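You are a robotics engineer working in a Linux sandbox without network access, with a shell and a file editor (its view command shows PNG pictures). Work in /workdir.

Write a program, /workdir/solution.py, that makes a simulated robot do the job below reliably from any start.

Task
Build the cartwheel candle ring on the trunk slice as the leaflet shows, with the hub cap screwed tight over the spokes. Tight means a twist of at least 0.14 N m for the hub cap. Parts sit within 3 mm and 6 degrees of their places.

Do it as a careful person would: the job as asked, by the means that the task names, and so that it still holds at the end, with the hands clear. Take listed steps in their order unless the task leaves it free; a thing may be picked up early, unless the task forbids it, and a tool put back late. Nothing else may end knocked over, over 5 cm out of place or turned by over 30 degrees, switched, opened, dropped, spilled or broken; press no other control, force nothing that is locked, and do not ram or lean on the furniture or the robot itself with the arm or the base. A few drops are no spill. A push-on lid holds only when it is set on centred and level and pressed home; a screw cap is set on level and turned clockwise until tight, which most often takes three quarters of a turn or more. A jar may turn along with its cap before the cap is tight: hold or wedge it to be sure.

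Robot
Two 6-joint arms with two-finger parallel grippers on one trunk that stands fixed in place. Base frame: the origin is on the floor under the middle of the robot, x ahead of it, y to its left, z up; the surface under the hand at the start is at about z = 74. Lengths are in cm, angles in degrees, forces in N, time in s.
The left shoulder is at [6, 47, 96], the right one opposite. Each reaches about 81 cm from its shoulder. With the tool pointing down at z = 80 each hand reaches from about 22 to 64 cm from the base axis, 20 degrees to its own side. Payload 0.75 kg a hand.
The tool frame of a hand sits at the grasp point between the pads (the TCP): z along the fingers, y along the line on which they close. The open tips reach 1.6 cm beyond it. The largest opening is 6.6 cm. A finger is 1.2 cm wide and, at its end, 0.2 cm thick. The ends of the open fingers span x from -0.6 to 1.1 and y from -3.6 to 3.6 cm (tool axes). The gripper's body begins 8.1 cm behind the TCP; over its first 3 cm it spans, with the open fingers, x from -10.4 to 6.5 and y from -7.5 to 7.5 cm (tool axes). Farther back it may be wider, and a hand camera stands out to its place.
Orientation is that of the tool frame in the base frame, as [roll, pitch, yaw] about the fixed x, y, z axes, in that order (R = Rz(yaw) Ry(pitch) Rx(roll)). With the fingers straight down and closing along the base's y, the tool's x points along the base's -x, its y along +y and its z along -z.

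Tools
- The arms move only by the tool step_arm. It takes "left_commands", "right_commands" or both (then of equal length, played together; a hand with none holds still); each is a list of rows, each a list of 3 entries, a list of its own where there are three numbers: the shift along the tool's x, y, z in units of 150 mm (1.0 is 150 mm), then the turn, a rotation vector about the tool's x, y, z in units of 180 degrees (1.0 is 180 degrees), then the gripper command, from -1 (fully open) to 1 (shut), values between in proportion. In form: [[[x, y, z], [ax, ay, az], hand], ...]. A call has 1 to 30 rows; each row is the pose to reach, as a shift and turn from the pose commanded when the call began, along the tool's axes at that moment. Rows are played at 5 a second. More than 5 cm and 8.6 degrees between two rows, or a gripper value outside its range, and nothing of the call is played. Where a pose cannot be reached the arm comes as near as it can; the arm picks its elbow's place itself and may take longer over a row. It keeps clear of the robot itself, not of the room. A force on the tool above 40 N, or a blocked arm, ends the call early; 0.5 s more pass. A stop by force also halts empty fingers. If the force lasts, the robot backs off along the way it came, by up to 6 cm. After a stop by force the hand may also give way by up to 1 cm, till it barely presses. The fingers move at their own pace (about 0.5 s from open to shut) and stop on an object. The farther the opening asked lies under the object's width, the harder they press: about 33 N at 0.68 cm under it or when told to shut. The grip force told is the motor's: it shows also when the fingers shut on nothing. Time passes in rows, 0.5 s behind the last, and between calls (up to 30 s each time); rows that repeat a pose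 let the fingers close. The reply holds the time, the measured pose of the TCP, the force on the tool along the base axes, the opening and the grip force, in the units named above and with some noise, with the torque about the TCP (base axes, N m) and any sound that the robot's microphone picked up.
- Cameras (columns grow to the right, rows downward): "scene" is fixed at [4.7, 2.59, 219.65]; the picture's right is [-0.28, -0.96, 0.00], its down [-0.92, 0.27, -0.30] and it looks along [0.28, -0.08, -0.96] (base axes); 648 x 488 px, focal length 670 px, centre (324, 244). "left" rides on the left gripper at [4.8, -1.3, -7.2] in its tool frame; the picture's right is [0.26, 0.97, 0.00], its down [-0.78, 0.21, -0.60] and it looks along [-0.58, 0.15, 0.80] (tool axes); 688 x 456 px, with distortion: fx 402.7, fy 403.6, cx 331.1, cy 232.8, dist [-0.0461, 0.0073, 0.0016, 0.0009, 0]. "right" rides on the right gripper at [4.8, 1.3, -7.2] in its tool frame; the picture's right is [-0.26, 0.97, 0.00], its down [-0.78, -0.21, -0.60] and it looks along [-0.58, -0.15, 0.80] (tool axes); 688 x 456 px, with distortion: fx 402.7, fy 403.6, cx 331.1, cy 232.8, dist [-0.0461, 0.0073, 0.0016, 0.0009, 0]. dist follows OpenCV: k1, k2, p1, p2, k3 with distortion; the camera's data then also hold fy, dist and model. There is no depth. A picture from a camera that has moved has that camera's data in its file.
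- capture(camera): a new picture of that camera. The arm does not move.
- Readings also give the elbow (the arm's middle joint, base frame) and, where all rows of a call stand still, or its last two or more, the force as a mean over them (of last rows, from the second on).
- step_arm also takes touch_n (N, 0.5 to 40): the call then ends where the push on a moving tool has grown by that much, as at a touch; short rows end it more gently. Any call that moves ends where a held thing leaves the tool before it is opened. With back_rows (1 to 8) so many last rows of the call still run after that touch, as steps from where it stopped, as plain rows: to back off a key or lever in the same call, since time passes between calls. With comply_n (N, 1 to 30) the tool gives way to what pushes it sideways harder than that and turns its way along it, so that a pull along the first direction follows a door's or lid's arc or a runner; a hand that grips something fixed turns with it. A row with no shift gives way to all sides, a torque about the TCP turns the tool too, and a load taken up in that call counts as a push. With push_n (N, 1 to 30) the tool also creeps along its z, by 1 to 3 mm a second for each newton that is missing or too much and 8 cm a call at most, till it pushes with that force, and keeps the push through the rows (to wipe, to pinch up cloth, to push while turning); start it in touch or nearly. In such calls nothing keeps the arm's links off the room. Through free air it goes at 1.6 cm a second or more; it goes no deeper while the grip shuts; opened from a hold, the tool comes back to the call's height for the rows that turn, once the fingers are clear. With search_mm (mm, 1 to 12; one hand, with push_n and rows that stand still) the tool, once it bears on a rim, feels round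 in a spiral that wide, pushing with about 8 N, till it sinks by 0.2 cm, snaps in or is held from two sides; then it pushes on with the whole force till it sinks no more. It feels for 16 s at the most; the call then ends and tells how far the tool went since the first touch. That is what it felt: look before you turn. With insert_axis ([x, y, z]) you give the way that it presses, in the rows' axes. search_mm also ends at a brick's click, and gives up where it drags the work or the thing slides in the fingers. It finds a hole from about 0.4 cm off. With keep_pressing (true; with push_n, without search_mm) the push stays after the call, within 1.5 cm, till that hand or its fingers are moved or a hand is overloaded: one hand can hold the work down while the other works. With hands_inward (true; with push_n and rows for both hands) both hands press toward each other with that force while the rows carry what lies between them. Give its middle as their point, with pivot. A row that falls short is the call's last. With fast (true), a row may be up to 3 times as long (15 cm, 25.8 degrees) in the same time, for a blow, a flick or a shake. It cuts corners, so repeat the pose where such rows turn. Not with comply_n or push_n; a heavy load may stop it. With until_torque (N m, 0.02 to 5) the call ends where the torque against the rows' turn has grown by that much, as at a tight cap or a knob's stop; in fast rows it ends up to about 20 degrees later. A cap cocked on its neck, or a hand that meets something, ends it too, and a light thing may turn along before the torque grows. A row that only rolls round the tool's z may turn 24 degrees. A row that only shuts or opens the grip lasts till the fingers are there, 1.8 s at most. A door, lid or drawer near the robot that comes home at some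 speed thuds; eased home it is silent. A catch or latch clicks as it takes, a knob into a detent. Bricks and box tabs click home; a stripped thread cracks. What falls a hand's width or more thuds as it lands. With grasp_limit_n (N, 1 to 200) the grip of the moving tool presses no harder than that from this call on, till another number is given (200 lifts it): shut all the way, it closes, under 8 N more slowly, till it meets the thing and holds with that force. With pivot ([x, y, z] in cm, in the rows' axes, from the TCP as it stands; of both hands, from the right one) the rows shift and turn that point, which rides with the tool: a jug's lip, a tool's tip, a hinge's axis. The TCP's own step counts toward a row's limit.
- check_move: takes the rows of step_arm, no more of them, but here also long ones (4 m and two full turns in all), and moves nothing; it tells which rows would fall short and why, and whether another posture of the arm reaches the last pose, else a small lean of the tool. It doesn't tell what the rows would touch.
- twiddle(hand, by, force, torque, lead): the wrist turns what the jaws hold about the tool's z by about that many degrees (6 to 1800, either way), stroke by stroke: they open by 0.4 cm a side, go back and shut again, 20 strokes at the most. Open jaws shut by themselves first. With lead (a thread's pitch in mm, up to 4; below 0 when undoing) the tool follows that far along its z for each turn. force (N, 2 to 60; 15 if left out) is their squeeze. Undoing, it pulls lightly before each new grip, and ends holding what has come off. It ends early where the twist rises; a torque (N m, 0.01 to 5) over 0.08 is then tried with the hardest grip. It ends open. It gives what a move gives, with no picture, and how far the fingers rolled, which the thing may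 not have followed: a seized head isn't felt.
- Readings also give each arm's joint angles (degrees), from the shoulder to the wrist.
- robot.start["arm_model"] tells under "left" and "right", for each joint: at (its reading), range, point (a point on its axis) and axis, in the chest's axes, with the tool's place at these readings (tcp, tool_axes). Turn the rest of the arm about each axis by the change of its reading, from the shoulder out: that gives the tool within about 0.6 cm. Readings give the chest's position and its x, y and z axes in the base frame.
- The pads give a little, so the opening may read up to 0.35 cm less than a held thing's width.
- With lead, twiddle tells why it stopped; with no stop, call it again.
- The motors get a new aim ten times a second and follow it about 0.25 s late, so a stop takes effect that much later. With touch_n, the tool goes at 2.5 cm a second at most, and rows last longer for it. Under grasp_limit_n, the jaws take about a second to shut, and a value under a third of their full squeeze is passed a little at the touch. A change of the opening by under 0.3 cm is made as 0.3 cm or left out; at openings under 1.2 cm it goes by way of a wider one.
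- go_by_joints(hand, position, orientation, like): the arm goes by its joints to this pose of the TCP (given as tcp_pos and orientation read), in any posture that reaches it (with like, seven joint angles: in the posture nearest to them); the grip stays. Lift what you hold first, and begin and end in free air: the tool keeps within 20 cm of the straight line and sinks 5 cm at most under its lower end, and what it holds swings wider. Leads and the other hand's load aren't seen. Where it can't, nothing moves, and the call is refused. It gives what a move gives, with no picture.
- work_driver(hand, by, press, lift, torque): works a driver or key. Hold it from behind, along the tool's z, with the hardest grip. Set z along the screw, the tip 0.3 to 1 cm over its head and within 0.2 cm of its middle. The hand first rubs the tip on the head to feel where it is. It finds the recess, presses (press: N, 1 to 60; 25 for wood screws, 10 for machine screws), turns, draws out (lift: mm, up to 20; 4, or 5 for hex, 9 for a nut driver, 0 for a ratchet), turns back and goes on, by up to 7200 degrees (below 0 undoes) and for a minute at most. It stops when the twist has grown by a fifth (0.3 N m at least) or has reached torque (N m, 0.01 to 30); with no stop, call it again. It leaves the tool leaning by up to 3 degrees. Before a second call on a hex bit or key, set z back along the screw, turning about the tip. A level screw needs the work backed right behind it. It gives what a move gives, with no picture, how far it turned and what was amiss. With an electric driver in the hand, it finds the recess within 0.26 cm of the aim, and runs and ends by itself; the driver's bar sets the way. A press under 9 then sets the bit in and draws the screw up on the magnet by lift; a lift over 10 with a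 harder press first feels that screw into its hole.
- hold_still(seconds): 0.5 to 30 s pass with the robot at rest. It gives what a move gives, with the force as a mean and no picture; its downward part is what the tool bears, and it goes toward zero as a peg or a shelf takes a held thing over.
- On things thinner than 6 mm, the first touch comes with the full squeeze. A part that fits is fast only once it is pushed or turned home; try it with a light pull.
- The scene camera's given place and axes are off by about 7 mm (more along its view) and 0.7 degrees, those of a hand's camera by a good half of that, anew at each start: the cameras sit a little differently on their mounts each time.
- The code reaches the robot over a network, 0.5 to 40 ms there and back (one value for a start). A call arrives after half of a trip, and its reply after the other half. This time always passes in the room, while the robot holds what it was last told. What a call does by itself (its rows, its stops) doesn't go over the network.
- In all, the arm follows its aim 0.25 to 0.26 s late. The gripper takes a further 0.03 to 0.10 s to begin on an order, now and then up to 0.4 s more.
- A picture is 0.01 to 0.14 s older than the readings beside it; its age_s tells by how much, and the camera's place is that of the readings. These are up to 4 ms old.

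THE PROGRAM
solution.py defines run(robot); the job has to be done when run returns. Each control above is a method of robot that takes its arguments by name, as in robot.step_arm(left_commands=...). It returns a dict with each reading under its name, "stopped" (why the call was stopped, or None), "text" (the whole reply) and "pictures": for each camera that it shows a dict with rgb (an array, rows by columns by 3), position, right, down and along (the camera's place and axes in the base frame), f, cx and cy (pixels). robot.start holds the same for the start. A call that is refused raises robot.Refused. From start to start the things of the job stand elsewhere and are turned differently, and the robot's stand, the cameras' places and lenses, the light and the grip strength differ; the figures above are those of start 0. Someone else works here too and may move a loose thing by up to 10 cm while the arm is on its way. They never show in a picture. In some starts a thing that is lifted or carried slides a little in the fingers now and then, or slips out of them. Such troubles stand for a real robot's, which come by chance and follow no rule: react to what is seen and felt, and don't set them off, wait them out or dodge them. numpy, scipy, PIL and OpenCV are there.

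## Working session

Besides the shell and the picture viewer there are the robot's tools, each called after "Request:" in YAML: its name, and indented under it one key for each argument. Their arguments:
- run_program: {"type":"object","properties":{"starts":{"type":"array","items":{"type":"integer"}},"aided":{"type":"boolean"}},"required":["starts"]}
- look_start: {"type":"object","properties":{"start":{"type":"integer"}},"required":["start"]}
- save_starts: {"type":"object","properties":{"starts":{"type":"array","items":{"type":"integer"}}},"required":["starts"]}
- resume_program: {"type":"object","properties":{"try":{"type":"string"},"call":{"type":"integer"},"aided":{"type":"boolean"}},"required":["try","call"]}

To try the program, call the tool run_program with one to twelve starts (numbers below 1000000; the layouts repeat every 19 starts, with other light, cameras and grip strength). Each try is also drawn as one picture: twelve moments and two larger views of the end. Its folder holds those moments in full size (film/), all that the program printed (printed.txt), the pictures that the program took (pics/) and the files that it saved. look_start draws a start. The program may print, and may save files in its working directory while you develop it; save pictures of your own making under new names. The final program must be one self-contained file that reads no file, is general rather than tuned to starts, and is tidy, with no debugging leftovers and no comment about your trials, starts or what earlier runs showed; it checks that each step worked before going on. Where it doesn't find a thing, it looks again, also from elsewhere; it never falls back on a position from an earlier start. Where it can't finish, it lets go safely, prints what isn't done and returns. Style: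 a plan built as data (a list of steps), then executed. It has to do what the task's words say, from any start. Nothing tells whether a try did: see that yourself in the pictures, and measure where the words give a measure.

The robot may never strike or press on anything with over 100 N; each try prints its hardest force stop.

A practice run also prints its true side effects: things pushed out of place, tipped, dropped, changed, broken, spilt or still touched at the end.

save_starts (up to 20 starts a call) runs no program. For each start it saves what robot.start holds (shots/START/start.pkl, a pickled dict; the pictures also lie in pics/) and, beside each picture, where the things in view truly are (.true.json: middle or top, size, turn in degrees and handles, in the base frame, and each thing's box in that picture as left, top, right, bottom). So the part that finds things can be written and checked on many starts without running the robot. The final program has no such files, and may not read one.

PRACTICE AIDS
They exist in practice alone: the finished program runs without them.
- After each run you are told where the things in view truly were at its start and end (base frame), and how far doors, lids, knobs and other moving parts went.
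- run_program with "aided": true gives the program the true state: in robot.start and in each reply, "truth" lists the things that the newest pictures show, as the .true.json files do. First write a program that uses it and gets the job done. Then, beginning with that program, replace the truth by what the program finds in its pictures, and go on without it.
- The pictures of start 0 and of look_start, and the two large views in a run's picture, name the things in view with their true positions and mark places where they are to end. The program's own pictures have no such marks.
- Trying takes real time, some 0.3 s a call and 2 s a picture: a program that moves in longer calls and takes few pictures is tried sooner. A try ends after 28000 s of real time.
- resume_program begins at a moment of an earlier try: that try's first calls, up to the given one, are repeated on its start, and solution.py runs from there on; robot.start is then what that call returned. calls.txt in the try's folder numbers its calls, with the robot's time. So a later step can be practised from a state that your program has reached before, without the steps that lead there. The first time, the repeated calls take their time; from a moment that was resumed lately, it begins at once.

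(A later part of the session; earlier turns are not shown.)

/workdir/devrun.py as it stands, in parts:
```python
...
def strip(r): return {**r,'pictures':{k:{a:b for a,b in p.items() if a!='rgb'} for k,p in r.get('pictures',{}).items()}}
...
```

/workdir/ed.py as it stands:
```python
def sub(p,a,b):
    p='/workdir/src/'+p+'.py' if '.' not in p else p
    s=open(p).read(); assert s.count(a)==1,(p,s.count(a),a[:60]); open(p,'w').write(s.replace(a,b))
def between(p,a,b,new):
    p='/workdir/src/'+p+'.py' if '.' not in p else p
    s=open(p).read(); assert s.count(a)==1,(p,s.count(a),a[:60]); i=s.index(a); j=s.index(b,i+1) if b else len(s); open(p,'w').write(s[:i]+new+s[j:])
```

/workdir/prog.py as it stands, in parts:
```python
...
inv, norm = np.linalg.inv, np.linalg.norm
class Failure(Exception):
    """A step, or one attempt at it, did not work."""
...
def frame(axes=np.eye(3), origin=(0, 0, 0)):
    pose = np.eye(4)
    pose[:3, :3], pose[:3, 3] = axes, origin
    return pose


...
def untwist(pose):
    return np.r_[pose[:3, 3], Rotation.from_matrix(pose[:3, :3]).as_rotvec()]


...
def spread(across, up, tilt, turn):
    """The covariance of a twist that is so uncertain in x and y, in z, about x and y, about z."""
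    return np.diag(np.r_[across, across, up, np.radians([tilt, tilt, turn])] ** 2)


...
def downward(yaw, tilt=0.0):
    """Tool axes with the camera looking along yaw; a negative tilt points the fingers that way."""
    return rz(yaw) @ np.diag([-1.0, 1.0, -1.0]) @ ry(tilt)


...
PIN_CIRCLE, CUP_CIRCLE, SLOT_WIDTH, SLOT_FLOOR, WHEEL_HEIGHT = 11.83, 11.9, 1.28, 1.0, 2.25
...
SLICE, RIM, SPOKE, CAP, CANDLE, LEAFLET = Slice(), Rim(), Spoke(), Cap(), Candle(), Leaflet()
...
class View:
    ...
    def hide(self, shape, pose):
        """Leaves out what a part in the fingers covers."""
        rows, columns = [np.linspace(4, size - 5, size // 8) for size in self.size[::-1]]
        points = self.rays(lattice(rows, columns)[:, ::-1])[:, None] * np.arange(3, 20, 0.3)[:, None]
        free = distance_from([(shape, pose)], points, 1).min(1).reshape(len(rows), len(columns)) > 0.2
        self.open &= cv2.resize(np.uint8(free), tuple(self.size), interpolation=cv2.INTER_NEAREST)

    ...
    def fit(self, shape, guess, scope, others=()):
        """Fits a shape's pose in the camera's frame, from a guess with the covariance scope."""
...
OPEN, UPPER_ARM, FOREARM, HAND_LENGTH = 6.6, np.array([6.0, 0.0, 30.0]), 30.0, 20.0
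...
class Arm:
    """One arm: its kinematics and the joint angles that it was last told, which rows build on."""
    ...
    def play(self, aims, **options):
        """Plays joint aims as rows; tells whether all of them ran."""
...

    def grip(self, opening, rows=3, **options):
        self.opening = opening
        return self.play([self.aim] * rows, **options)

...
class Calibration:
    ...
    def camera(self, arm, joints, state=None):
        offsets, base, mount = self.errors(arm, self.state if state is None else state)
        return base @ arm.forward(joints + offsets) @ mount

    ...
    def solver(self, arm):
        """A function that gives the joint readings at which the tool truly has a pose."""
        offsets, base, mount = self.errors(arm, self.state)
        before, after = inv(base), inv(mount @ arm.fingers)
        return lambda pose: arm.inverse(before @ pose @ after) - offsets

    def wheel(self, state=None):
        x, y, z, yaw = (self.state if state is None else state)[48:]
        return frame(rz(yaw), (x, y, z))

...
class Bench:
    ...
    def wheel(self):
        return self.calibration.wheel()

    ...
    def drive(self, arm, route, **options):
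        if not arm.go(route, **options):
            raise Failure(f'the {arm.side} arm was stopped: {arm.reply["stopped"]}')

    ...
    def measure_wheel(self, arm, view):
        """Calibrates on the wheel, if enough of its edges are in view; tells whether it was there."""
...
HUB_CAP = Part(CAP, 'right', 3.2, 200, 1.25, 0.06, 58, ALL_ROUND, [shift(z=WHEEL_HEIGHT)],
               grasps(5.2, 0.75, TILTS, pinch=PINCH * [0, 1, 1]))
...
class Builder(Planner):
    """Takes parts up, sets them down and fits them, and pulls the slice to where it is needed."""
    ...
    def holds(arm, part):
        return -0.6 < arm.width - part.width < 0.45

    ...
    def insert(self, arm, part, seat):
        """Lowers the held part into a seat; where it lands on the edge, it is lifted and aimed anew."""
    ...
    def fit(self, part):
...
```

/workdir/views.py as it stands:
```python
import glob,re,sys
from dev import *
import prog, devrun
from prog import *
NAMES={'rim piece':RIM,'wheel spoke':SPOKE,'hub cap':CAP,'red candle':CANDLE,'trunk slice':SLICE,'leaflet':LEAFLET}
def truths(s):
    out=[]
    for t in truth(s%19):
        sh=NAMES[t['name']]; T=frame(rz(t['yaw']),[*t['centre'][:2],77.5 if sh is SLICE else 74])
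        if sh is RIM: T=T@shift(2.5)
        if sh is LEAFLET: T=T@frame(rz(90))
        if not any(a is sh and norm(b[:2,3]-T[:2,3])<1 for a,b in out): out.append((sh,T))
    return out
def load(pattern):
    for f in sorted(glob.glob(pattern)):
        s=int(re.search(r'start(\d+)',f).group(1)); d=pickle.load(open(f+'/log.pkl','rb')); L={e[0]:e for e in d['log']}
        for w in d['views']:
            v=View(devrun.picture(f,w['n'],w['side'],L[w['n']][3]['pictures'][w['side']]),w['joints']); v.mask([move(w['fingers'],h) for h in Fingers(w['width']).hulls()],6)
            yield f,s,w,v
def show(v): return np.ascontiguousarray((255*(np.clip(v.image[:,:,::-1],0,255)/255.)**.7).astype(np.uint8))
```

```bash
cd /workdir && cat src/g_handling.py src/z_run.py; cat exp1.py build.py devrun.py hooks.py
```

```text
# ---------------------------------------------------------------------------- handling

SURVEYS = {'left': [(28, 12), (28, 36), (46, 42), (46, 24), (64, 40), (66, 20)],
           'right': [(28, -8), (27, -30), (30, -54), (46, -56), (44, -38), (46, -20), (64, -18), (66, -36), (64, -54)]}
# Sideways offsets, in units of a part's play, for one try at a seat after another.
DITHER = np.array([[0, 0], [0, 0], [0, 1], [0, -1], [1.5, 0], [-1.5, 0], [1, 2], [-1, -2], [-1, 2], [1, -2]])
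TIGHT = 0.22


class Builder(Planner):
    """Takes parts up, sets them down and fits them, and pulls the slice to where it is needed."""

    def pick(self, arm, part, transfer):
        _, thing, turn, grasp = transfer
        self.use(arm)
        arm.opening = grasp.opening
        yaw, _ = attitude_of(thing.pose @ frame(rz(turn)) @ grasp.pose)
        self.take_stock(arm, self.look_at(arm, thing.pose[:3, 3], 25, yaw=yaw, tilt=5))
        thing = self.identify(thing)
        over = thing.pose @ frame(rz(turn)) @ grasp.pose
        rise = thing.pose[2, 3] + thing.shape.height + 1.2 - move(over, PINCH)[2]
        self.travel(arm, self.calibration.solver(arm)(over @ shift(z=rise / over[2, 2] - 0.5)))
        self.measure_thing(arm, arm.snap(), thing)
        place = thing.pose @ frame(rz(turn))
        self.slide(arm, place @ grasp.pose)
        self.settle(arm, place @ grasp.pose, 0.12)
        self.loose.remove(thing)
        gap = untwist(inv(place @ grasp.pose) @ self.hand(arm)) * [1, 0, 1, 0, 1, 0]
        arm.grip(0.0, grasp_limit_n=part.force)
        if not self.holds(arm, part):
            raise Failure(f'the {part.shape.name} is not in the fingers')
        arm.load = Load(part.shape, inv(grasp.held @ twist(gap)), BETWEEN_FINGERS)
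        self.slide(arm, shift(z=2.5) @ self.hand(arm))
        self.look(arm, SLIPS[2:])

    def identify(self, thing):
        """The present record of a thing, turned like the earlier one; fails if it lies elsewhere."""
        turns = PARTS[thing.shape].turns
        for other in self.loose:
            if other.shape is thing.shape and norm(other.pose[:2, 3] - thing.pose[:2, 3]) < 1.5:
                change = bearing(other.pose[:, 0]) - bearing(thing.pose[:, 0])
                rest = 0 if turns is ALL_ROUND else wrap(change, 360 / len(turns))
                if abs(rest) < 6:
                    other.pose = other.pose @ frame(rz(rest - change))
                    return other
        raise Failure(f'the {thing.shape.name} lies elsewhere now')

    @staticmethod
    def holds(arm, part):
        return -0.6 < arm.width - part.width < 0.45

    def settle(self, arm, goal, tolerance, tries=3):
        """Repeats a move till the readings agree with it."""
        for _ in range(tries):
            gap = untwist(inv(goal) @ self.hand(arm))
            if norm(gap[:3]) < tolerance and norm(gap[3:]) < tolerance / 8:
                return
            self.slide(arm, goal)

    def release(self, arm, width):
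        """Eases the arm, opens the fingers and draws them off along their own length."""
        self.drive(arm, [arm.joints])
        arm.load = None
        arm.grip(min(width + 1.0, OPEN))
        self.slide(arm, shift(z=1) @ self.hand(arm) @ shift(z=-4.5), pace=1.5)

    def set_down(self, arm, part, spots):
        """Stands the held part on the first of some spots that proves to be free and in reach."""
        for spot in spots:
            hold = self.best_hold(arm, part, {0: spot}, inv(arm.load.pose), part.width + 1)
            thing = Thing(part.shape, spot @ frame(rz(hold[2])) if hold else spot)
            if not hold or any(other.gap(thing.outline()) < 1.5 for other in self.loose):
                continue
            self.travel(arm, self.calibration.solver(arm)(shift(z=CANDLE.height + 2) @ thing.pose @ inv(arm.load.pose)))
            self.look(arm)
            for height in (0.8, -0.3):
                self.slide(arm, shift(z=height) @ thing.pose @ inv(arm.load.pose), pace=height + 0.8)
            self.loose.append(thing)
            self.release(arm, part.width)
            return self.take_stock(arm, self.look_at(arm, spot[:3, 3], 26))
        raise Failure(f'there is no spot for the {part.shape.name}')

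    def move_to(self, part, things, spots):
        """Moves one of some things to one of some spots, with whichever arm can; tells whether one could."""
        for side in sorted(self.arms, key=lambda side: side != part.side):
            arm = self.arms[side]
            transfer = self.best_transfer(arm, part, things, lambda tool: self.best_hold(
                arm, part, dict(enumerate(spots[:200 // len(part.turns)])), tool, part.width + 1))
            if transfer:
                self.pick(arm, part, transfer)
                self.set_down(arm, part, spots)
                return True
        return False

    def take_for_seat(self, part, things, dearest=np.inf):
        """Picks up one of some things in such a way that it can go into a seat; tells whether it could."""
        arm = self.arms[part.side]
        transfer = self.best_transfer(arm, part, things, lambda tool: self.best_seat(arm, part, tool))
        if transfer and transfer.cost < dearest:
            self.pick(arm, part, transfer)
            return True
        return False

    def move_aside(self, things, lane=()):
        return any(self.move_to(PARTS[thing.shape], [thing], self.free_spots(PARTS[thing.shape], thing, lane))
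                   for thing in sorted(things, key=lambda thing: -thing.shape.height))

    def pull_slice(self, part):
        """Pulls the slice nearer to a part's arm, or first uses up or moves what lies in the way."""
        arm, goal = self.best_pull(part)
        blockers, lane = self.in_the_way(goal), self.lane(goal)
        if blockers:
            if self.take_for_seat(part, [thing for thing in blockers if thing.shape is part.shape], dearest=6) \
                    or self.move_aside(blockers, lane) \
                    or self.move_aside(self.hindrances(PARTS[blockers[0].shape], blockers[:1]), lane):
                return
            raise Failure(f'a {blockers[0].shape.name} cannot be moved out of the way')
        grasp = self.stud_hold(arm, goal)
        self.use(arm)
        arm.opening = grasp.opening
        self.travel(arm, self.calibration.solver(arm)(self.wheel @ grasp.pose @ shift(z=-5)))
        before = self.wheel[:2, 3]
        if not self.measure_wheel(arm, arm.snap()) or norm(self.wheel[:2, 3] - before) > 1:
            self.check_wheel(arm)
            raise Failure('the slice has been moved')
        self.slide(arm, self.wheel @ grasp.pose)
        self.settle(arm, self.wheel @ grasp.pose, 0.1)
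        arm.grip(0.0, grasp_limit_n=200)
        start, target = self.hand(arm), shift(*goal - self.wheel[:2, 3]) @ self.wheel @ grasp.pose
        try:
            self.slide(arm, target)
            short = (target - self.hand(arm))[:2, 3]
            if norm(short) > 0.7:
                self.slide(arm, shift(*short) @ target)
        finally:
            self.calibration.unsettle(0.6, 4, shift(*(self.hand(arm) - start)[:2, 3]) @ self.wheel)
        self.release(arm, 1.4)
        self.check_wheel(arm)

    def misfit(self, arm, seat):
        """How far each foot of the held part lies off its place in a seat, in the seat's frame."""
        feet = arm.load.shape.feet
        return move(inv(self.wheel @ seat) @ self.hand(arm) @ arm.load.pose, feet) - feet

    def inspect(self, arm, part):
        if not self.holds(arm, part):
            raise Failure(f'the {part.shape.name} has slipped out')
        if not self.measure_wheel(arm, self.look(arm)):
            self.slide(arm, shift(z=3) @ self.hand(arm))
            self.check_wheel(arm)
            raise Failure('the slice has been moved')

    def insert(self, arm, part, seat):
        """Lowers the held part into a seat; where it lands on the edge, it is lifted and aimed anew."""
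        def tool(x=0.0, y=0.0, z=0.0):
            return self.wheel @ seat @ shift(x, y, z) @ inv(arm.load.pose)

        def height():
            return self.misfit(arm, seat)[:, 2].max()

        self.travel(arm, self.calibration.solver(arm)(tool(z=part.entry + 1.8)))
        self.inspect(arm, part)
        for offset in DITHER * part.play:
            self.slide(arm, tool(*offset, part.entry + 1.1))
            self.inspect(arm, part)
            for leeway in (1.5, 2, 3):
                self.slide(arm, tool(*offset, part.entry + 0.4), pace=0.2)
                miss = self.misfit(arm, seat)[:, :2] - offset
                if abs(miss).max() < leeway * part.play or leeway == 3:
                    break
                self.slide(arm, tool(*offset, part.entry + 1.2))
            self.push_on(arm, (self.wheel @ seat)[:3, :3] @ [*-miss.mean(0) / 2, part.entry - 0.55 - height()], 0.2)
            if height() < part.entry - 0.1:
                self.look(arm)
            if height() < part.entry - 0.2:
                self.push_on(arm, (0, 0, -0.25 - height()), 0.4)
                if height() < 0.25 or part is HUB_CAP:
                    return
        raise Failure(f'the {part.shape.name} does not go into its seat')

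    def screw(self, arm, part, seat):
        for _ in range(3):
            reply = self.robot.twiddle(hand=arm.side, by=720, force=20, torque=TIGHT, lead=1.5)
            arm.read(reply)
            arm.aim = arm.joints
            print(reply['text'])
            break
        arm.opening = arm.width

    def is_seated(self, arm, view, part, seat):
        """Whether a view shows a part in a seat."""
        expected = inv(self.calibration.camera(arm, view.joints)) @ self.wheel
        others = [(shape, expected @ pose) for shape, pose in Wheel(self.seated.values()).pieces if pose is not seat]
        fit = view.fit(part.shape, expected @ seat, spread(0.1, 0.2, 1.5, 1), others)
        gap = untwist(inv(expected @ seat) @ fit.pose)
        return fit.score > LEAST_CLOSE_FIT and norm(gap[:3]) < 0.25 and np.degrees(norm(gap[3:5])) < 4

    def make_handy(self, part, things):
        """Moves a thing to where it can be taken with a grasp that suits a seat; tells whether it could."""
        arm = self.arms[part.side]
        grasp = next((grasp for grasp in part.grasps if self.best_seat(arm, part, grasp.held)), None)
        if not grasp:
            return False
        spots = (spot for spot in self.free_spots(part, things[0] if len(things) == 1 else None)
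                 if self.best_hold(arm, part, {0: spot}, grasp.held, grasp.opening))
        return self.move_to(part, things, list(itertools.islice(spots, 100)))

    def fetch(self, arm, part):
        """Takes up a part so that it can go into a seat, or else does one thing to that end."""
        things = [thing for thing in self.loose if thing.shape is part.shape]
        if not things:
            self.survey(arm, SURVEYS[arm.side], turn=40)
        elif self.beyond_reach(part) > 0:
            if not (part is RIMS and len(things) > 1 and self.take_for_seat(part, things, dearest=6)):
                self.pull_slice(part)
        elif not (self.take_for_seat(part, things) or self.make_handy(part, things)
                  or self.move_aside(self.hindrances(part, things))):
            self.pull_slice(part)

    def advance(self, part):
        """Does the next thing toward having one more part of a kind in its seat."""
        arm = next((arm for arm in self.arms.values() if arm.load), self.arms[part.side])
        if not arm.load:
            return self.fetch(arm, part)
        hold = arm.load.shape is part.shape and self.best_seat(arm, part, inv(arm.load.pose))
        if not hold:
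            return self.set_down(arm, PARTS[arm.load.shape], self.free_spots(PARTS[arm.load.shape]))
        _, index, turn = hold
        seat = part.seats[index] @ frame(rz(turn))
        self.insert(arm, part, seat)
        if part is HUB_CAP:
            self.screw(arm, part, seat)
        self.release(arm, part.width)
        self.seated[part.shape, index] = part.shape, seat
        arm.opening = OPEN
        self.is_seated(arm, self.check_wheel(arm), part, seat)

    def recover(self):
        """Brings the working hand up clear after a failure, with its part if it still holds it."""
        arm = self.active
        if arm.load and not self.holds(arm, PARTS[arm.load.shape]):
            arm.load = None
        if not arm.load:
            arm.grip(min(max(arm.width + 1, 3), OPEN))
        if self.hand(arm)[2, 3] < self.table + 14:
            self.slide(arm, shift(z=3) @ self.hand(arm) @ shift(z=-2))

    # The steps of the plan

    def prepare(self):
        for side in ('right', 'left'):
            self.arms[side].jump(self.arms[side].inverse(self.parking(self.arms[side])))
        self.find_wheel(self.arms['left'])
        for side in ('left', 'right'):
            self.calibrate(self.arms[side])

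    def find_parts(self):
        for side in ('right', 'left'):
            self.survey(self.arms[side], SURVEYS[side])

    def fit(self, part):
        count = len(self.seated)
        for _ in range(16):
            try:
                self.advance(part)
            except Failure as failure:
                print(f'trying again: {failure}')
                self.recover()
            if len(self.seated) > count:
                return
        raise Failure(f'a {part.shape.name} could not be fitted')

    def finish(self):
        self.check_wheel(self.active)
        self.park(self.active)


# ---------------------------------------------------------------------------- the plan

Step = namedtuple('Step', 'title action arguments')

PLAN = ([Step('find the trunk slice', Builder.prepare, ()), Step('find the parts', Builder.find_parts, ())]
        + [Step(f'{part.shape.name} {k + 1}', Builder.fit, (part,))
           for part in (RIMS, SPOKES, HUB_CAP, CANDLES) for k in range(len(part.seats))]
        + [Step('check the wheel', Builder.finish, ())])


def execute(builder, plan):
    for index, step in enumerate(plan):
        try:
            step.action(builder, *step.arguments)
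        except Failure as failure:
            print(f'stopped: {failure}; not done:', ', '.join(step.title for step in plan[index:]))
            return
    print('the candle ring is built')


def run(robot):
    execute(Builder(robot), PLAN)
import sys
sys.path.insert(0,'/workdir')
import pickle, prog, devrun
from prog import *
def screw(self,arm,part,seat):
    total=0; force=12; high=0
    for stroke in range(8):
        arm.load=None; self.drive(arm,[arm.joints]); arm.grip(4.8)
        def goal():
            q=self.calibration.solver(arm)(self.wheel@frame(downward(0),(0,0,WHEEL_HEIGHT+2.5))@inv(self.calibration.spindle(arm))); q[5]=-160; return q
        self.drive(arm,[goal()])
        view=arm.snap(); view.hide(CAP,inv(self.calibration.camera(arm,view.joints))@self.wheel@seat); self.measure_wheel(arm,view); self.is_seated(arm,view,part,seat)
        self.drive(arm,[goal()])
        arm.grip(0.,grasp_limit_n=force); out=[]
        self.slide(arm,shift(z=-.15)@self.hand(arm))
        while arm.aim[5]<150:
            aim=arm.aim+[0,0,0,0,0,32]; arm.play(arm.rows_between(arm.aim,aim,1)); total+=32
            r=arm.reply; tq=r['right_torque'][2]
            out.append('%.2f/%.1f'%(tq,(arm.aim-arm.joints)[5]))
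            if tq>.2:
                high+=1
                if high%2==0: force+=7; arm.grip(0.,grasp_limit_n=force); out.append('F%d'%force)
            if high>=8: break
        print(total,arm.width,r['right_grip_force'],' '.join(out))
        if high>=8: break
Builder.screw=screw
def run(robot): devrun.run(robot,['resume','019_start2','394','1'])
import glob,sys
code=''.join(open(f).read() for f in sorted(glob.glob('/workdir/src/[a-z]_*.py'))).rstrip()+'\n'
open('/workdir/prog.py','w').write(code)
if len(sys.argv)>1 and sys.argv[1]=='final': open('/workdir/solution.py','w').write(code)
elif len(sys.argv)>1:
    open('/workdir/solution.py','w').write("import sys\nsys.path.insert(0,'/workdir')\nimport devrun\ndef run(robot):\n    devrun.run(robot,%r)\n"%(sys.argv[1:],))
"""Dev harness: records replies, traces, checkpoints. Not part of the final program."""
import pickle, time, traceback, copyreg, io, sys, os, json
import numpy as np, cv2
import prog
np.set_printoptions(suppress=True,precision=2,linewidth=170)
SHAPES={k:v for k,v in vars(prog).items() if isinstance(v,prog.Shape)}
class Rec:
    def __init__(s,robot,n0=0): s._r=robot; s.start=robot.start; s.Refused=robot.Refused; s.log=[]; s.n=n0; s.t=0
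    def __getattr__(s,name):
        f=getattr(s._r,name)
        def call(**kw):
            s.n+=1
            try: r=f(**kw)
            except s.Refused as e: s.log.append((s.n,name,kw,str(e))); raise
            s.log.append((s.n,name,kw,strip(r))); s.t=r.get('t',s.t)
            if r.get('stopped'): print('   [%d] STOP'%s.n,r['stopped'])
            if 'sound' in r.get('text','').lower(): print('   [%d]'%s.n,[l for l in r['text'].split('\n') if 'sound' in l.lower()])
            return r
        return call
def strip(r): return {**r,'pictures':{k:{a:b for a,b in p.items() if a!='rgb'} for k,p in r.get('pictures',{}).items()}}
class P(pickle.Pickler):
    def persistent_id(s,o):
        if isinstance(o,(Rec,Replay)): return 'robot'
        for k,v in SHAPES.items():
            if o is v: return k
def dumps(o):
    b=io.BytesIO(); P(b).dump(o); return b.getvalue()
def loads(b,robot=None):
    u=pickle.Unpickler(io.BytesIO(b)); u.persistent_load=lambda k:robot if k=='robot' else SHAPES[k]; return u.load()
_maps={}
def picfile(folder,n):
    if folder not in _maps:
        import glob
        caps=[e[0] for e in pickle.load(open(folder+'/log.pkl','rb'))['log'] if e[1]=='capture']
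        fs=sorted(glob.glob(folder+'/pics/*.png'),key=lambda f:int(os.path.basename(f).split('_')[0])); _maps[folder]=dict(zip(caps[::-1],fs[::-1]))
    return _maps[folder][n]
def picture(folder,n,cam,meta): return {**meta,'rgb':cv2.imread(picfile(folder,n))[:,:,::-1].copy()}
class Replay:
    class Refused(Exception): pass
    def __init__(s,folder,n0=None):
        d=pickle.load(open(folder+'/log.pkl','rb')); s.folder=folder; s.start=d['start']; s.log=[e for e in d['log'] if n0 is None or e[0]>n0]; s.k=0; s.n=0; s.t=0
    def __getattr__(s,name):
        def call(**kw):
            if s.k>=len(s.log): raise SystemExit('log ends')
            n,nm,k0,r=s.log[s.k]; s.k+=1; s.n=n
            if nm!=name: raise SystemExit('diverged at %d: %s/%s'%(n,nm,name))
            if isinstance(r,str): raise s.Refused(r)
            s.t=r.get('t',s.t)
            return {**r,'pictures':{c:picture(s.folder,n,c,m) for c,m in r['pictures'].items()}}
        return call
def run(robot,args):
    import hooks
    n0=int(args[2]) if args[0]=='resume' else 0
    R=Rec(robot,n0); S=hooks.install(R); t0=time.time(); c0=time.process_time()
    try:
        if args[0]=='resume': hooks.resume(R,args[1],n0,args[3:])
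        else: prog.run(R)
    except Exception: traceback.print_exc(file=sys.stdout)
    finally:
        pickle.dump(dict(start=strip(robot.start),log=R.log,**S),open('log.pkl','wb'))
        print('calls %d pics %d simt %.0f real %.0f cpu %.0f'%(R.n,sum(e[1]=='capture' for e in R.log),R.t,time.time()-t0,time.process_time()-c0))
import prog, devrun, pickle, numpy as np
from prog import *
def wrap_method(cls,name,after=None,before=None):
    f=getattr(cls,name)
    def g(self,*a,**k):
        if before: before(self,*a,**k)
        r=f(self,*a,**k)
        if after: after(self,r,*a,**k)
        return r
    setattr(cls,name,g)
def tw(t): return '(%.2f %.2f %.2f|%.1f %.1f %.1f)'%(*t[:3],*np.degrees(t[3:]))
def install(R):
    S=dict(views=[],fits=[],checks={},trace=[],gaps=[])
    def log(*a): S['trace'].append('[%d] '%R.n+' '.join(map(str,a)))
    def stock(b,arm,view,*a,**k): S['views'].append(dict(n=R.n,side=arm.side,joints=view.joints,camera=b.calibration.camera(arm,view.joints),fingers=arm.fingers,width=arm.width,table=b.table,wheel=b.wheel))
    wrap_method(Bench,'take_stock',before=stock)
    def fit(v,r,shape,guess,scope,others=()): S['fits'].append((R.n,devrun.dumps((shape,guess,scope,list(others),tuple(r)))))
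    S['masks']={}
    wrap_method(View,'fit',after=fit,before=lambda v,*a:S['masks'].__setitem__(R.n,cv2.imencode('.png',v.open)[1]))
    wrap_method(Bench,'calibrate',after=lambda b,r,arm:log('cal',arm.side,b.calibration.state[b.calibration.BLOCKS[arm.side]:][:6],'wheel',b.calibration.state[48:]))
    wrap_method(Bench,'find_wheel',before=lambda b,arm:log('find wheel'))
    wrap_method(Bench,'survey',after=lambda b,r,*a,**k:log('survey',''.join(sorted(t.shape.name[0] for t in b.loose)),b.extent.ravel().round(0)))
    wrap_method(Arm,'jump',before=lambda a,q:R.n>2 and log('JUMP',a.side,a.joints,q))
    def pick(b,arm,part,t): g=t.grasp; log('pick',part.shape.name,arm.side,t.thing.pose[:2,3].round(0),'tilt %.0f cost %.1f open %.1f'%(np.degrees(np.arctan2(g.held[2,0],-g.held[2,2])),t.cost,g.opening),'' if np.allclose(g.pose,g.held) else 'skew')
    wrap_method(Builder,'pick',before=pick)
    def ml0(b,arm,view,slips): b._old=arm.load.pose; S['k']=len(S['fits'])
    def ml(b,r,arm,view,slips):
        fs=[devrun.loads(f[1])[4] for f in S['fits'][S['k']:]]; k=[np.allclose(inv(arm.fingers)@x[0],arm.load.pose) for x in fs].index(True); d=untwist(shift(*-PINCH)@arm.load.pose@inv(b._old)@shift(*PINCH))
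        if norm(d[:3])>.04 or norm(d[3:])>.012: log('  load',k+5-len(fs),'w %.2f'%arm.width,tw(d),'score %.2f/%.0f'%fs[k][2:])
    wrap_method(Bench,'measure_load',before=ml0,after=ml)
    def mw0(b,arm,view): b._oldw=inv(b.hand(arm))@b.wheel; S['k']=len(S['fits'])
    def mw(b,r,arm,view):
        if S['k']==len(S['fits']): return log('  wheel by colour',r)
        f=devrun.loads(S['fits'][-1][1])[4]; d=untwist(inv(b._oldw)@inv(b.hand(arm))@b.wheel)
        if b.loose and (not r or norm(d[:3])>.15 or f[2]<.3): log('  wheel',r,tw(d),'score %.2f/%.0f'%f[2:])
    wrap_method(Bench,'measure_wheel',before=mw0,after=mw)
    def gap(b,r,arm,seat):
        if not S['gaps'] or abs(S['gaps'][-1][2].ravel()[:3]-r.ravel()[:3]).max()>1e-6: log('    gap',' | '.join('%.2f %.2f %.2f'%tuple(x) for x in r),'F %.0f'%arm.reply[arm.side+'_contact_force'][2])
        S['gaps'].append((R.n,arm.load.shape.name,r))
    wrap_method(Builder,'misfit',after=gap)
    wrap_method(Builder,'set_down',after=lambda b,r,arm,part,spots:log('set down'))
    wrap_method(Builder,'insert',before=lambda b,arm,part,seat:log(' insert at %.0f'%norm((b.wheel@seat)[:2,3]-arm.shoulder[:2])))
    def seated(b,r,arm,view,part,seat):
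        f=devrun.loads(S['fits'][-1][1]); log(' seated',r,tw(untwist(inv(f[1])@f[4][0])),'score %.2f/%.0f'%f[4][2:])
    wrap_method(Builder,'is_seated',after=seated)
    wrap_method(Planner,'best_pull',after=lambda b,r,part:log('pull',r[0].side,b.wheel[:2,3],'->',r[1],'blockers',len(b.in_the_way(r[1]))))
    wrap_method(Bench,'check_wheel',after=lambda b,r,*a:log('wheel at',b.calibration.state[48:]))
    def check(b,part): b.__dict__.pop('_old',0); S['checks'][R.n]=devrun.dumps(b); log('checkpoint',part.shape.name,len(b.seated),'t %.0f'%R.t)
    wrap_method(Builder,'advance',before=lambda b,part:not any(a.load for a in b.arms.values()) and check(b,part))
    wrap_method(Builder,'recover',before=lambda b:log('RECOVER',repr(sys.exc_info()[1])))
    def settle(b,r,arm,goal,*a): log('    settled',tw(untwist(inv(goal)@b.hand(arm))))
    wrap_method(Builder,'settle',after=settle)
    return S
import sys
def resume(R,folder,n,args):
    b=devrun.loads(pickle.load(open('/workdir/runs/'+folder+'/log.pkl','rb'))['checks'][n],R)
    for a in b.arms.values(): a.__dict__.setdefault('load',None)
    plan=PLAN[2+len(b.seated):]
    execute(b,plan[:int(args[0])] if args else plan)
```

```bash
cd /workdir && ls runs/022_start2 runs/021_start2 | head -30; cat runs/022_start2/printed.txt; cat runs/021_start2/printed.txt; cat runs/020_start2/printed.txt | cut -c1-600; cat runs/019_start2/printed.txt | cut -c1-600 | tail -30; cat tr.py ov.py ed.py
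```

```text
runs/021_start2:
calls.txt
film
film.png
log.pkl
pics
printed.txt
solution.py

runs/022_start2:
calls.txt
film
film.png
log.pkl
pics
printed.txt
solution.py
320 3.18 9.3 0.06/0.4 0.06/0.6 0.07/0.6 0.07/0.6 0.12/0.5 0.04/0.4 0.02/0.7 0.07/0.6 0.06/0.5 0.05/0.7
640 3.08 9.5 0.05/0.6 0.07/0.7 0.08/0.5 0.10/0.7 0.06/0.7 0.01/0.5 0.03/0.6 0.02/0.7 0.07/0.6 0.05/0.5
960 3.11 10.0 0.01/0.5 0.05/0.7 0.05/0.6 0.06/0.6 0.08/0.7 0.06/0.5 0.06/0.7 0.10/0.7 0.06/0.8 0.05/0.8
1280 3.08 9.9 0.07/0.7 0.09/0.9 0.08/0.8 0.06/0.7 0.06/0.8 0.09/0.8 0.01/0.6 0.06/0.5 0.02/0.5 0.04/0.5
1600 3.15 10.1 0.02/0.8 0.03/0.6 0.06/0.4 0.05/0.8 0.02/0.6 0.08/0.7 0.07/0.9 0.03/0.6 0.14/0.7 0.08/0.7
1920 3.08 9.5 0.07/0.7 0.07/0.9 0.06/0.7 0.05/0.6 0.04/0.7 0.09/0.7 0.03/0.6 0.02/0.2 0.08/0.5 0.05/0.7
2240 3.18 9.8 0.12/0.7 0.04/0.6 0.04/0.7 0.08/0.7 0.07/0.9 0.07/0.5 0.07/0.6 0.06/0.8 0.07/0.8 0.06/0.7
   [559] STOP stopped in row 5 (right hand): the held thing left the tool; the commanded pose is now the measured one
2560 0.03 0.8 0.02/0.7 0.10/0.4 0.08/0.8 0.06/0.7 0.03/0.7 0.21/1.6 0.19/1.7 0.17/1.0 0.00/0.0 0.08/0.8
the candle ring is built
calls 565 pics 15 simt 821 real 628 cpu 4
20 lag -0.28 tq 0.06 F [-8.0, -13.6, 2.8] gap [ 0.14 -0.06  0.42] 3.04
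40 lag -0.47 tq 0.04 F [-6.1, -9.8, 6.5] gap [ 0.1  -0.11  0.41] 3.04
60 lag -0.69 tq 0.13 F [2.4, 1.8, 8.4] gap [ 0.06 -0.14  0.42] 3.04
80 lag -1.21 tq 0.14 F [3.8, 1.9, 10.0] gap [ 0.03 -0.13  0.41] 3.04
100 lag -1.11 tq 0.14 F [-9.0, -17.0, 7.5] gap [-0.01 -0.13  0.39] 3.04
120 lag -0.92 tq 0.09 F [-15.0, -25.6, 6.9] gap [-0.08 -0.09  0.38] 3.04
140 lag -0.68 tq 0.07 F [-0.9, -2.5, 12.2] gap [ 0.03 -0.02  0.29] 3.04
160 lag -0.34 tq 0.05 F [-3.3, -7.2, 9.4] gap [0.12 0.03 0.23] 3.04
look [0.11 0.04 0.34]
180 lag -0.76 tq 0.08 F [4.2, 6.3, -3.5] gap [-0.04  0.15  0.35] 3.11
200 lag -0.79 tq 0.11 F [0.8, 3.0, -2.1] gap [-0.21  0.13  0.38] 3.11
220 lag -0.60 tq 0.08 F [-3.9, -4.3, -3.9] gap [-0.34  0.12  0.4 ] 3.08
240 lag -0.57 tq 0.08 F [-6.3, -9.5, -4.1] gap [-0.42  0.1   0.42] 3.08
260 lag -0.73 tq 0.05 F [6.2, 9.4, -0.6] gap [-0.44 -0.01  0.43] 3.04
280 lag -0.47 tq 0.06 F [4.3, 6.5, -1.6] gap [-0.55 -0.04  0.45] 3.04
300 lag -0.34 tq 0.09 F [9.5, 14.1, -1.3] gap [-0.58 -0.07  0.43] 3.04
320 lag -0.77 tq 0.06 F [0.9, 0.9, -2.9] gap [-0.59 -0.09  0.43] 3.04
340 lag -0.66 tq 0.03 F [-1.6, -4.0, -2.1] gap [-0.8  -0.1   0.42] 3.04
360 lag -0.38 tq 0.06 F [4.3, 5.8, 0.2] gap [-0.84 -0.11  0.42] 3.04
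380 lag -0.67 tq 0.04 F [-6.6, -12.7, -0.4] gap [-0.86 -0.12  0.42] 3.04
400 lag -0.61 tq 0.07 F [-1.8, -6.1, 0.5] gap [-0.89 -0.12  0.42] 3.04
420 lag -0.75 tq 0.09 F [-8.1, -15.5, -0.4] gap [-0.89 -0.11  0.42] 3.04
440 lag -0.75 tq 0.07 F [-1.1, -6.0, 0.5] gap [-0.89 -0.08  0.41] 3.04
460 lag -0.60 tq 0.05 F [-3.5, -7.2, -0.2] gap [-0.81 -0.01  0.39] 3.04
480 lag -0.73 tq 0.03 F [-10.0, -16.4, 0.3] gap [-0.75  0.01  0.4 ] 3.04
look [-0.62  0.03  0.29]
500 lag -0.47 tq 0.09 F [-9.5, -18.3, 1.4] gap [-0.27 -0.39  0.26] 3.11
520 lag -0.45 tq 0.07 F [-2.9, -6.4, 5.2] gap [-0.43 -0.49  0.2 ] 3.11
540 lag -0.66 tq 0.08 F [1.3, 0.6, 5.8] gap [-0.63 -0.54  0.19] 3.15
560 lag -0.66 tq 0.02 F [-11.5, -17.8, 0.7] gap [-0.84 -0.57  0.22] 3.15
580 lag -0.52 tq 0.04 F [0.1, 0.0, 5.2] gap [-1.03 -0.47  0.21] 3.15
600 lag -0.49 tq 0.06 F [0.5, -1.5, 7.7] gap [-1.15 -0.31  0.19] 3.15
620 lag -0.55 tq 0.04 F [1.6, 2.7, 5.7] gap [-1.22 -0.11  0.19] 3.11
640 lag -0.44 tq 0.02 F [-3.1, -5.8, 5.1] gap [-1.23  0.09  0.2 ] 3.11
660 lag -0.70 tq 0.06 F [-4.5, -7.3, 4.3] gap [-1.17  0.27  0.17] 3.11
680 lag -0.71 tq 0.03 F [-8.0, -13.1, 1.8] gap [-1.06  0.44  0.16] 3.11
700 lag -0.78 tq 0.04 F [1.8, 0.6, 2.8] gap [-0.9   0.54  0.14] 3.11
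720 lag -0.27 tq 0.03 F [2.0, 1.1, 3.6] gap [-0.69  0.59  0.09] 3.15
740 lag -0.61 tq 0.01 F [-5.3, -10.1, 2.3] gap [-0.51  0.56  0.08] 3.15
760 lag -0.23 tq 0.07 F [3.3, 4.5, 4.5] gap [-0.35  0.48  0.06] 3.15
780 lag -0.37 tq 0.04 F [1.9, 1.6, 2.7] gap [-0.22  0.34  0.06] 3.15
800 lag -0.52 tq -0.02 F [-10.1, -16.1, 0.2] gap [-0.13  0.17  0.05] 3.11
look [-0.62  0.07  0.15]
820 lag -0.86 tq 0.06 F [-5.3, -11.2, 3.2] gap [-0.17 -0.55  0.08] 2.87
840 lag -1.78 tq 0.21 F [-9.0, -16.8, 5.4] gap [-0.37 -0.69  0.1 ] 2.87
860 lag -1.56 tq 0.19 F [-2.7, -7.7, 9.3] gap [-0.55 -0.73  0.11] 2.9
880 lag -1.59 tq 0.19 F [-13.9, -22.5, 7.3] gap [-0.56 -0.66  0.12] 2.9
900 lag -1.41 tq 0.15 F [-6.4, -11.3, 9.8] gap [-0.61 -0.49  0.11] 2.9
920 lag -0.77 tq 0.12 F [-13.6, -21.4, 8.1] gap [-0.68 -0.25  0.11] 2.9
940 lag -0.62 tq 0.07 F [-13.1, -20.4, 8.2] gap [-0.69  0.02  0.1 ] 2.9
960 lag -0.34 tq 0.07 F [-7.2, -12.2, 8.2] gap [-0.65  0.24  0.07] 2.87
980 lag -0.17 tq 0.04 F [-4.8, -7.8, 7.1] gap [-0.57  0.52  0.05] 2.87
1000 lag -0.25 tq -0.03 F [-15.6, -20.9, 3.3] gap [-0.4   0.75  0.02] 2.87
1020 lag 0.04 tq 0.0 F [-3.3, 0.0, 5.3] gap [-0.17  0.87 -0.02] 2.83
1040 lag -0.67 tq 0.04 F [-11.8, -14.2, 0.3] gap [0.09 0.95 0.  ] 2.83
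1060 lag -0.82 tq 0.13 F [-1.1, 1.9, 0.5] gap [ 0.32  0.92 -0.  ] 2.83
1080 lag -0.94 tq 0.12 F [4.8, 10.9, -0.2] gap [0.56 0.79 0.01] 2.83
1100 lag -0.71 tq 0.11 F [5.6, 10.2, 0.4] gap [0.45 0.57 0.01] 2.83
1120 lag -0.73 tq 0.09 F [7.4, 13.0, 0.0] gap [0.55 0.29 0.01] 2.83
look [-0.24  0.11  0.07]
the candle ring is built
calls 491 pics 11 simt 684 real 374 cpu 2
{'stopped': None, 't': 675.5, 'right_tcp_pos': [34.47, 0.44, 82.02], 'right_orientation': [-177.9, -0.1, 90.9], 'right_contact_force': [3.8, 11.2, 6.2], 'right_mean force': [3.95, 10.05, 5.81], 'right_torque': [-0.27, -0.06, 0.0], 'right_gripper_width': 6.54, 'right_grip_force': 0.1, 'right_joint angles': [58.4, 50.4, 0.0, 56.2, 1.9, 74.4, 146.9], 'fingers rolled': 108.0, 'strokes': 4} ['chest axes: [[1.0, 0.0, 0.0002], [0.0, 1.0, 0.0], [-0.0002, 0.0, 1.0]]', 'fingers rolled: 108.0', 'strokes: 4']
{'stopped': 'the arm has no room for the strokes', 't': 712.7, 'right_tcp_pos': [35.41, -0.05, 82.08], 'right_orientation': [-178.8, 0.9, 64.3], 'right_contact_force': [0.6, 1.7, 0.5], 'right_torque': [-0.04, 0.11, 0.06], 'right_gripper_width': 3.08, 'right_grip_force': 18.0, 'right_joint angles': [57.6, 50.5, 0.0, 55.8, 1.1, 74.7, 172.9], 'fingers rolled': 82.0, 'strokes': 4} ['fingers rolled: 82.0', 'strokes: 4', 'stopped: the arm has no room for the strokes']
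  File "/workdir/prog.py", line 1517, in fit
    self.advance(part)
    ~~~~~~~~~~~~^^^^^^
  File "/workdir/hooks.py", line 7, in g
    r=f(self,*a,**k)
  File "/workdir/prog.py", line 1485, in advance
    self.release(arm, part.width)
    ~~~~~~~~~~~~^^^^^^^^^^^^^^^^^
  File "/workdir/prog.py", line 1314, in release
    self.drive(arm, [arm.joints])
    ~~~~~~~~~~^^^^^^^^^^^^^^^^^^^
  File "/workdir/prog.py", line 892, in drive
    if not arm.go(route, **options):
           ~~~~~~^^^^^^^^^^^^^^^^^^
  File "/workdir/prog.py", line 704, in go
    if not self.play(aims + [last], **options):
           ~~~~~~~~~^^^^^^^^^^^^^^^^^^^^^^^^^^
  File "/workdir/prog.py", line 672, in play
    self.read(self.robot.step_arm(**{self.side + '_commands': rows}, **options))
              ~~~~~~~~~~~~~~~~~~~^^^^^^^^^^^^^^^^^^^^^^^^^^^^^^^^^^^^^^^^^^^^^^
  File "/workdir/devrun.py", line 13, in call
    try: r=f(**kw)
           ~^^^^^^
           ~~~~~~~~~~~~^^
Refused: -1.0030303030303034 is not a number from -1 to 1
calls 417 pics 15 simt 613 real 176 cpu 3
import pickle,sys,glob,re
for f in sorted(glob.glob('/workdir/runs/'+sys.argv[1]+'*')):
    d=pickle.load(open(f+'/log.pkl','rb')); a,b=(map(int,sys.argv[3:5]) if len(sys.argv)>4 else (0,1e9)); print('==',f.split('/')[-1])
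    for l in d['trace']:
        if a<=int(l[1:l.index(']')])<=b and re.search(sys.argv[2] if len(sys.argv)>2 else '',l): print(l)
"""ov.py RUN n1 n2 ...: overlays of the fits made on the pictures of those calls"""
from views import *
f=glob.glob('runs/'+sys.argv[1]+'*')[0]; d=pickle.load(open(f+'/log.pkl','rb')); L={e[0]:e for e in d['log']}; ims=[]
for n in map(int,sys.argv[2:]):
    side=L[n][2]['camera']; v=View(devrun.picture(f,n,side,L[n][3]['pictures'][side]),None); v.open=cv2.imdecode(d['masks'][n],0) if n in d.get('masks',{}) else v.open; im=show(v); best={}
    for k,b in d['fits']:
        if k==n:
            sh,g,sc,ot,r=devrun.loads(b); key=(type(sh).__name__,tuple(g[:3,3].round(0)))
            if key not in best or r[3]>best[key][3][3]: best[key]=(sh,g,ot,r)
    y=16
    for sh,g,ot,r in best.values():
        col=(255,0,255) if r[2]>.3 else (0,255,255); m=v.open
        if len(best)>1 and not isinstance(sh,Wheel): v.open=np.ones_like(m); col=(255,255,0)
        for p in v.project(move(r[0],v.visible_edges(sh,r[0],ot)[:,:3])): cv2.circle(im,tuple(map(int,p.round())),1,col,-1)
        cv2.putText(im,'%d %s %.2f/%.0f'%(n,type(sh).__name__,r[2],r[3]),(4,y),0,.5,(255,255,255),1); y+=16; v.open=m
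    ims.append(im)
cv2.imwrite('tmp/a.png',tile(ims,min(len(ims),2 if len(ims)<5 else 3),1 if len(ims)<5 else .8))
def sub(p,a,b):
    p='/workdir/src/'+p+'.py' if '.' not in p else p
    s=open(p).read(); assert s.count(a)==1,(p,s.count(a),a[:60]); open(p,'w').write(s.replace(a,b))
def between(p,a,b,new):
    p='/workdir/src/'+p+'.py' if '.' not in p else p
    s=open(p).read(); assert s.count(a)==1,(p,s.count(a),a[:60]); i=s.index(a); j=s.index(b,i+1) if b else len(s); open(p,'w').write(s[:i]+new+s[j:])
```

```bash
cd /workdir && python3 - <<'E'
from ed import *
sub('d_arm','''    def grip(self, opening, rows=3, **options):
        self.opening = opening
''','''    def roll(self, end, pace, **options):
        """Rolls the wrist alone to an angle, by about pace degrees a row; tells whether it got there."""
        angles = np.linspace(self.aim[5], end, 2 + int(abs(end - self.aim[5]) / pace))
        return self.play([np.r_[self.aim[:5], angle] for angle in angles[1:]], **options)

    def grip(self, opening, rows=3, **options):
        self.opening = min(opening, OPEN)
''')
sub('g_handling','TIGHT = 0.22\n','''# The cap's grip is so light that the pads would slip before the thread could strip.
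KNOB_GRIP, SNUG, TIGHT, STROKE = 22, 0.12, 0.2, 160
''')
between('g_handling','    def screw(self','    def is_seated','''    def take_knob(self, arm, seat):
        """Lets go of the cap, turns the wrist back and grips the knob anew, with the roll's axis on the stud."""
        def over(height):
            spindle = self.wheel @ frame(downward(0), (0, 0, WHEEL_HEIGHT + height))
            return np.r_[self.calibration.solver(arm)(spindle @ inv(self.calibration.spindle(arm)))[:5], arm.joints[5]]

        arm.load = None
        self.drive(arm, [arm.joints])
        arm.grip(5.2)
        self.drive(arm, [over(3.6)])
        arm.roll(-STROKE, 22)
        view = arm.snap()
        view.hide(CAP, inv(self.calibration.camera(arm, view.joints)) @ self.wheel @ seat)
        if not self.measure_wheel(arm, view):
            raise Failure('the slice has been moved')
        self.drive(arm, [over(2.6)], pace=0.4)
        arm.grip(0.0, grasp_limit_n=KNOB_GRIP)

    def screw(self, arm, seat):
        """Turns the cap down stroke by stroke, till it is snug and then resists a slow turn as well."""
        snug = False
        for _ in range(18):
            self.take_knob(arm, seat)
            if snug and not arm.roll(45 - STROKE, 1.6, until_torque=TIGHT) and self.holds(arm, HUB_CAP):
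                return
            snug = not arm.roll(STROKE, 12, until_torque=SNUG)
        raise Failure('the hub cap does not get tight')

''')
sub('g_handling','self.screw(arm, part, seat)','self.screw(arm, seat)')
sub('g_handling','arm.grip(min(width + 1.0, OPEN))','arm.grip(width + 1)')
sub('g_handling','arm.grip(min(max(arm.width + 1, 3), OPEN))','arm.grip(max(arm.width + 1, 3))')
E
python3 build.py
cat > solution.py <<'E'
import sys
sys.path.insert(0,'/workdir')
import pickle, prog, devrun
from prog import *
roll0=Arm.roll; snap0=Arm.snap; screw0=Builder.screw
def roll(a,end,pace,**o):
    r=roll0(a,end,pace,**o); p=a.reply
    if o: print('roll',pace,r,'q6 %.1f w %.2f g %.0f tq %.2f'%(a.joints[5],a.width,p['right_grip_force'],p['right_torque'][2]),p['right_contact_force'])
    if not r: print(p['text'][-400:].replace('\n',' | '))
    return r
Arm.roll=roll
def screw(b,arm,seat):
    def snap(a,*k):
        v=snap0(a,*k); e=inv(b.calibration.camera(a,v.joints))@b.wheel@seat
        f=v.fit(CAP,e,spread(.2,.3,1,.1)); print(' cap',untwist(inv(e)@f.pose)[:3].round(2),'%.2f'%f.score,'wheel',b.calibration.state[48:]); return v
    Arm.snap=snap
    screw0(b,arm,seat)
    for force in (22,200):
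        b.take_knob(arm,seat); arm.grip(0.,grasp_limit_n=force); out=[]
        for k in range(14):
            roll0(arm,arm.aim[5]+(1 if k<8 else 3),1); p=arm.reply
            out.append('%.1f:%.2f/%.1f'%(arm.joints[5]+160,p['right_torque'][2],(arm.aim-arm.joints)[5]))
        print(force,p['right_grip_force'],arm.width,' '.join(out))
    Arm.snap=snap0
Builder.screw=screw
def run(robot): devrun.run(robot,['resume','019_start2','394','2'])
E
```

```text
(no output)
```

Request:
resume_program:
  try: "019_start2"
  call: 394

```text
start 2: the program ran to its end; ended at 985 s after 344 calls; force stops 0; side effects: none; picture: runs/023_start2/film.png
truly, at the start (base frame, cm): trunk slice middle [38.0, 6.3, 77.5], turned 178.0 degrees; rim piece middle [27.4, 41.2, 76.0], turned -176.0 degrees; red candle middle [26.6, -20.2, 77.6], turned 134.0 degrees; rim piece middle [38.5, 39.5, 76.0], turned -3.0 degrees; red candle middle [51.0, -33.3, 77.6], turned -99.0 degrees; rim piece middle [53.8, 36.2, 76.0], turned -19.0 degrees; red candle middle [34.1, -28.7, 77.6], turned 142.0 degrees; wheel spoke middle [39.5, -13.8, 74.6], turned 9.0 degrees; wheel spoke middle [40.6, -36.2, 74.6], turned -168.0 degrees; wheel spoke middle [52.3, -14.7, 74.6], turned 151.0 degrees; wheel spoke middle [62.8, -37.7, 74.6], turned -122.0 degrees; wheel spoke middle [41.1, -23.7, 74.6], turned -16.0 degrees; wheel spoke middle [54.3, -28.4, 74.6], turned 168.0 degrees; hub cap middle [27.5, -46.0, 75.3], turned 6.0 degrees; leaflet middle [74.6, 10.3, 87.3], turned -87.0 degrees
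truly, at the end (base frame, cm): trunk slice middle [35.0, 0.4, 77.5], turned 179.0 degrees; rim piece middle [27.1, 5.2, 79.4], turned 149.0 degrees; red candle middle [26.6, -20.2, 77.6], turned 134.0 degrees; rim piece middle [43.2, 4.8, 79.4], turned 29.0 degrees; red candle middle [51.0, -33.3, 77.6], turned -99.0 degrees; rim piece middle [34.8, -9.0, 79.4], turned -91.0 degrees; red candle middle [34.1, -28.7, 77.6], turned 142.0 degrees; wheel spoke middle [31.5, -5.4, 79.0], turned 59.0 degrees; wheel spoke middle [38.6, 6.1, 79.0], turned -121.0 degrees; wheel spoke middle [28.2, 0.6, 79.0], turned 178.0 degrees; wheel spoke middle [41.8, 0.2, 79.0], turned 179.0 degrees; wheel spoke middle [38.3, -5.7, 79.0], turned 119.0 degrees; wheel spoke middle [31.8, 6.4, 79.0], turned 119.0 degrees; hub cap middle [35.0, 0.4, 80.9], turned 68.0 degrees
35.17   0.58  77.34 -60.86]
 cap [-0.  0.  0.] 0.00 wheel [ 35.17   0.58  77.34 -60.86]
 cap [-0. -0.  0.] 0.00 wheel [ 35.17   0.58  77.34 -60.86]
 cap [-0.  0.  0.] 0.00 wheel [ 35.17   0.58  77.34 -60.86]
 cap [-0. -0.  0.] 0.00 wheel [ 35.17   0.58  77.34 -60.86]
 cap [ 0. -0.  0.] 0.00 wheel [ 35.17   0.58  77.34 -60.86]
 cap [-0.  0.  0.] 0.00 wheel [ 35.17   0.58  77.34 -60.86]
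 cap [0. 0. 0.] 0.00 wheel [ 35.17   0.58  77.34 -60.86]
 cap [-0. -0.  0.] 0.00 wheel [ 35.17   0.58  77.34 -60.86]
 cap [0. 0. 0.] 0.00 wheel [ 35.17   0.58  77.34 -60.86]
 cap [-0.  0.  0.] 0.00 wheel [ 35.17   0.58  77.34 -60.86]
 cap [0. 0. 0.] 0.00 wheel [ 35.17   0.58  77.34 -60.86]
 cap [0. 0. 0.] 0.00 wheel [ 35.17   0.58  77.34 -60.86]
 cap [ 0.  0. -0.] 0.00 wheel [ 35.17   0.58  77.34 -60.86]
 cap [0. 0. 0.] 0.00 wheel [ 35.17   0.58  77.34 -60.86]
 cap [ 0. -0.  0.] 0.00 wheel [ 35.17   0.58  77.34 -60.86]
 cap [0. 0. 0.] 0.00 wheel [ 35.17   0.58  77.34 -60.86]
 cap [-0.  0.  0.] 0.00 wheel [ 35.17   0.58  77.34 -60.86]
 cap [0. 0. 0.] 0.00 wheel [ 35.17   0.58  77.34 -60.86]
 cap [ 0.  0. -0.] 0.00 wheel [ 35.17   0.58  77.34 -60.86]
 cap [ 0.  0. -0.] 0.00 wheel [ 35.17   0.58  77.34 -60.86]
 cap [0. 0. 0.] 0.00 wheel [ 35.17   0.58  77.34 -60.86]
 cap [0. 0. 0.] 0.00 wheel [ 35.17   0.58  77.34 -60.86]
 cap [-0.  0.  0.] 0.00 wheel [ 35.17   0.58  77.34 -60.86]
 cap [-0.  0.  0.] 0.00 wheel [ 35.17   0.58  77.34 -60.86]
 cap [-0.  0.  0.] 0.00 wheel [ 35.17   0.58  77.34 -60.86]
 cap [-0. -0.  0.] 0.00 wheel [ 35.17   0.58  77.34 -60.86]
 cap [ 0.  0. -0.] 0.00 wheel [ 35.17   0.58  77.34 -60.86]
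 cap [-0.  0.  0.] 0.00 wheel [ 35.17   0.58  77.34 -60.86]
 cap [ 0.  0. -0.] 0.00 wheel [ 35.17   0.58  77.34 -60.86]
 cap [0. 0. 0.] 0.00 wheel [ 35.17   0.58  77.34 -60.86]
 cap [0. 0. 0.] 0.00 wheel [ 35.17   0.58  77.34 -60.86]
 cap [-0.  0.  0.] 0.00 wheel [ 35.17   0.58  77.34 -60.86]
 cap [0. 0. 0.] 0.00 wheel [ 35.17   0.58  77.34 -60.86]
 cap [ 0. -0.  0.] 0.00 wheel [ 35.17   0.58  77.34 -60.86]
 cap [-0.  0.  0.] 0.00 wheel [ 35.17   0.58  77.34 -60.86]
 cap [0. 0. 0.] 0.00 wheel [ 35.17   0.58  77.34 -60.86]
 cap [ 0. -0.  0.] 0.00 wheel [ 35.17   0.58  77.34 -60.86]
 cap [ 0.  0. -0.] 0.00 wheel [ 35.17   0.58  77.34 -60.86]
 cap [ 0.  0. -0.] 0.00 wheel [ 35.17   0.58  77.34 -60.86]
 cap [0. 0. 0.] 0.00 wheel [ 35.17   0.58  77.34 -60.86]
stopped: a hub cap could not be fitted; not done: hub cap 1, candle 1
calls 738 pics 139 simt 985 real 482 cpu 33
```

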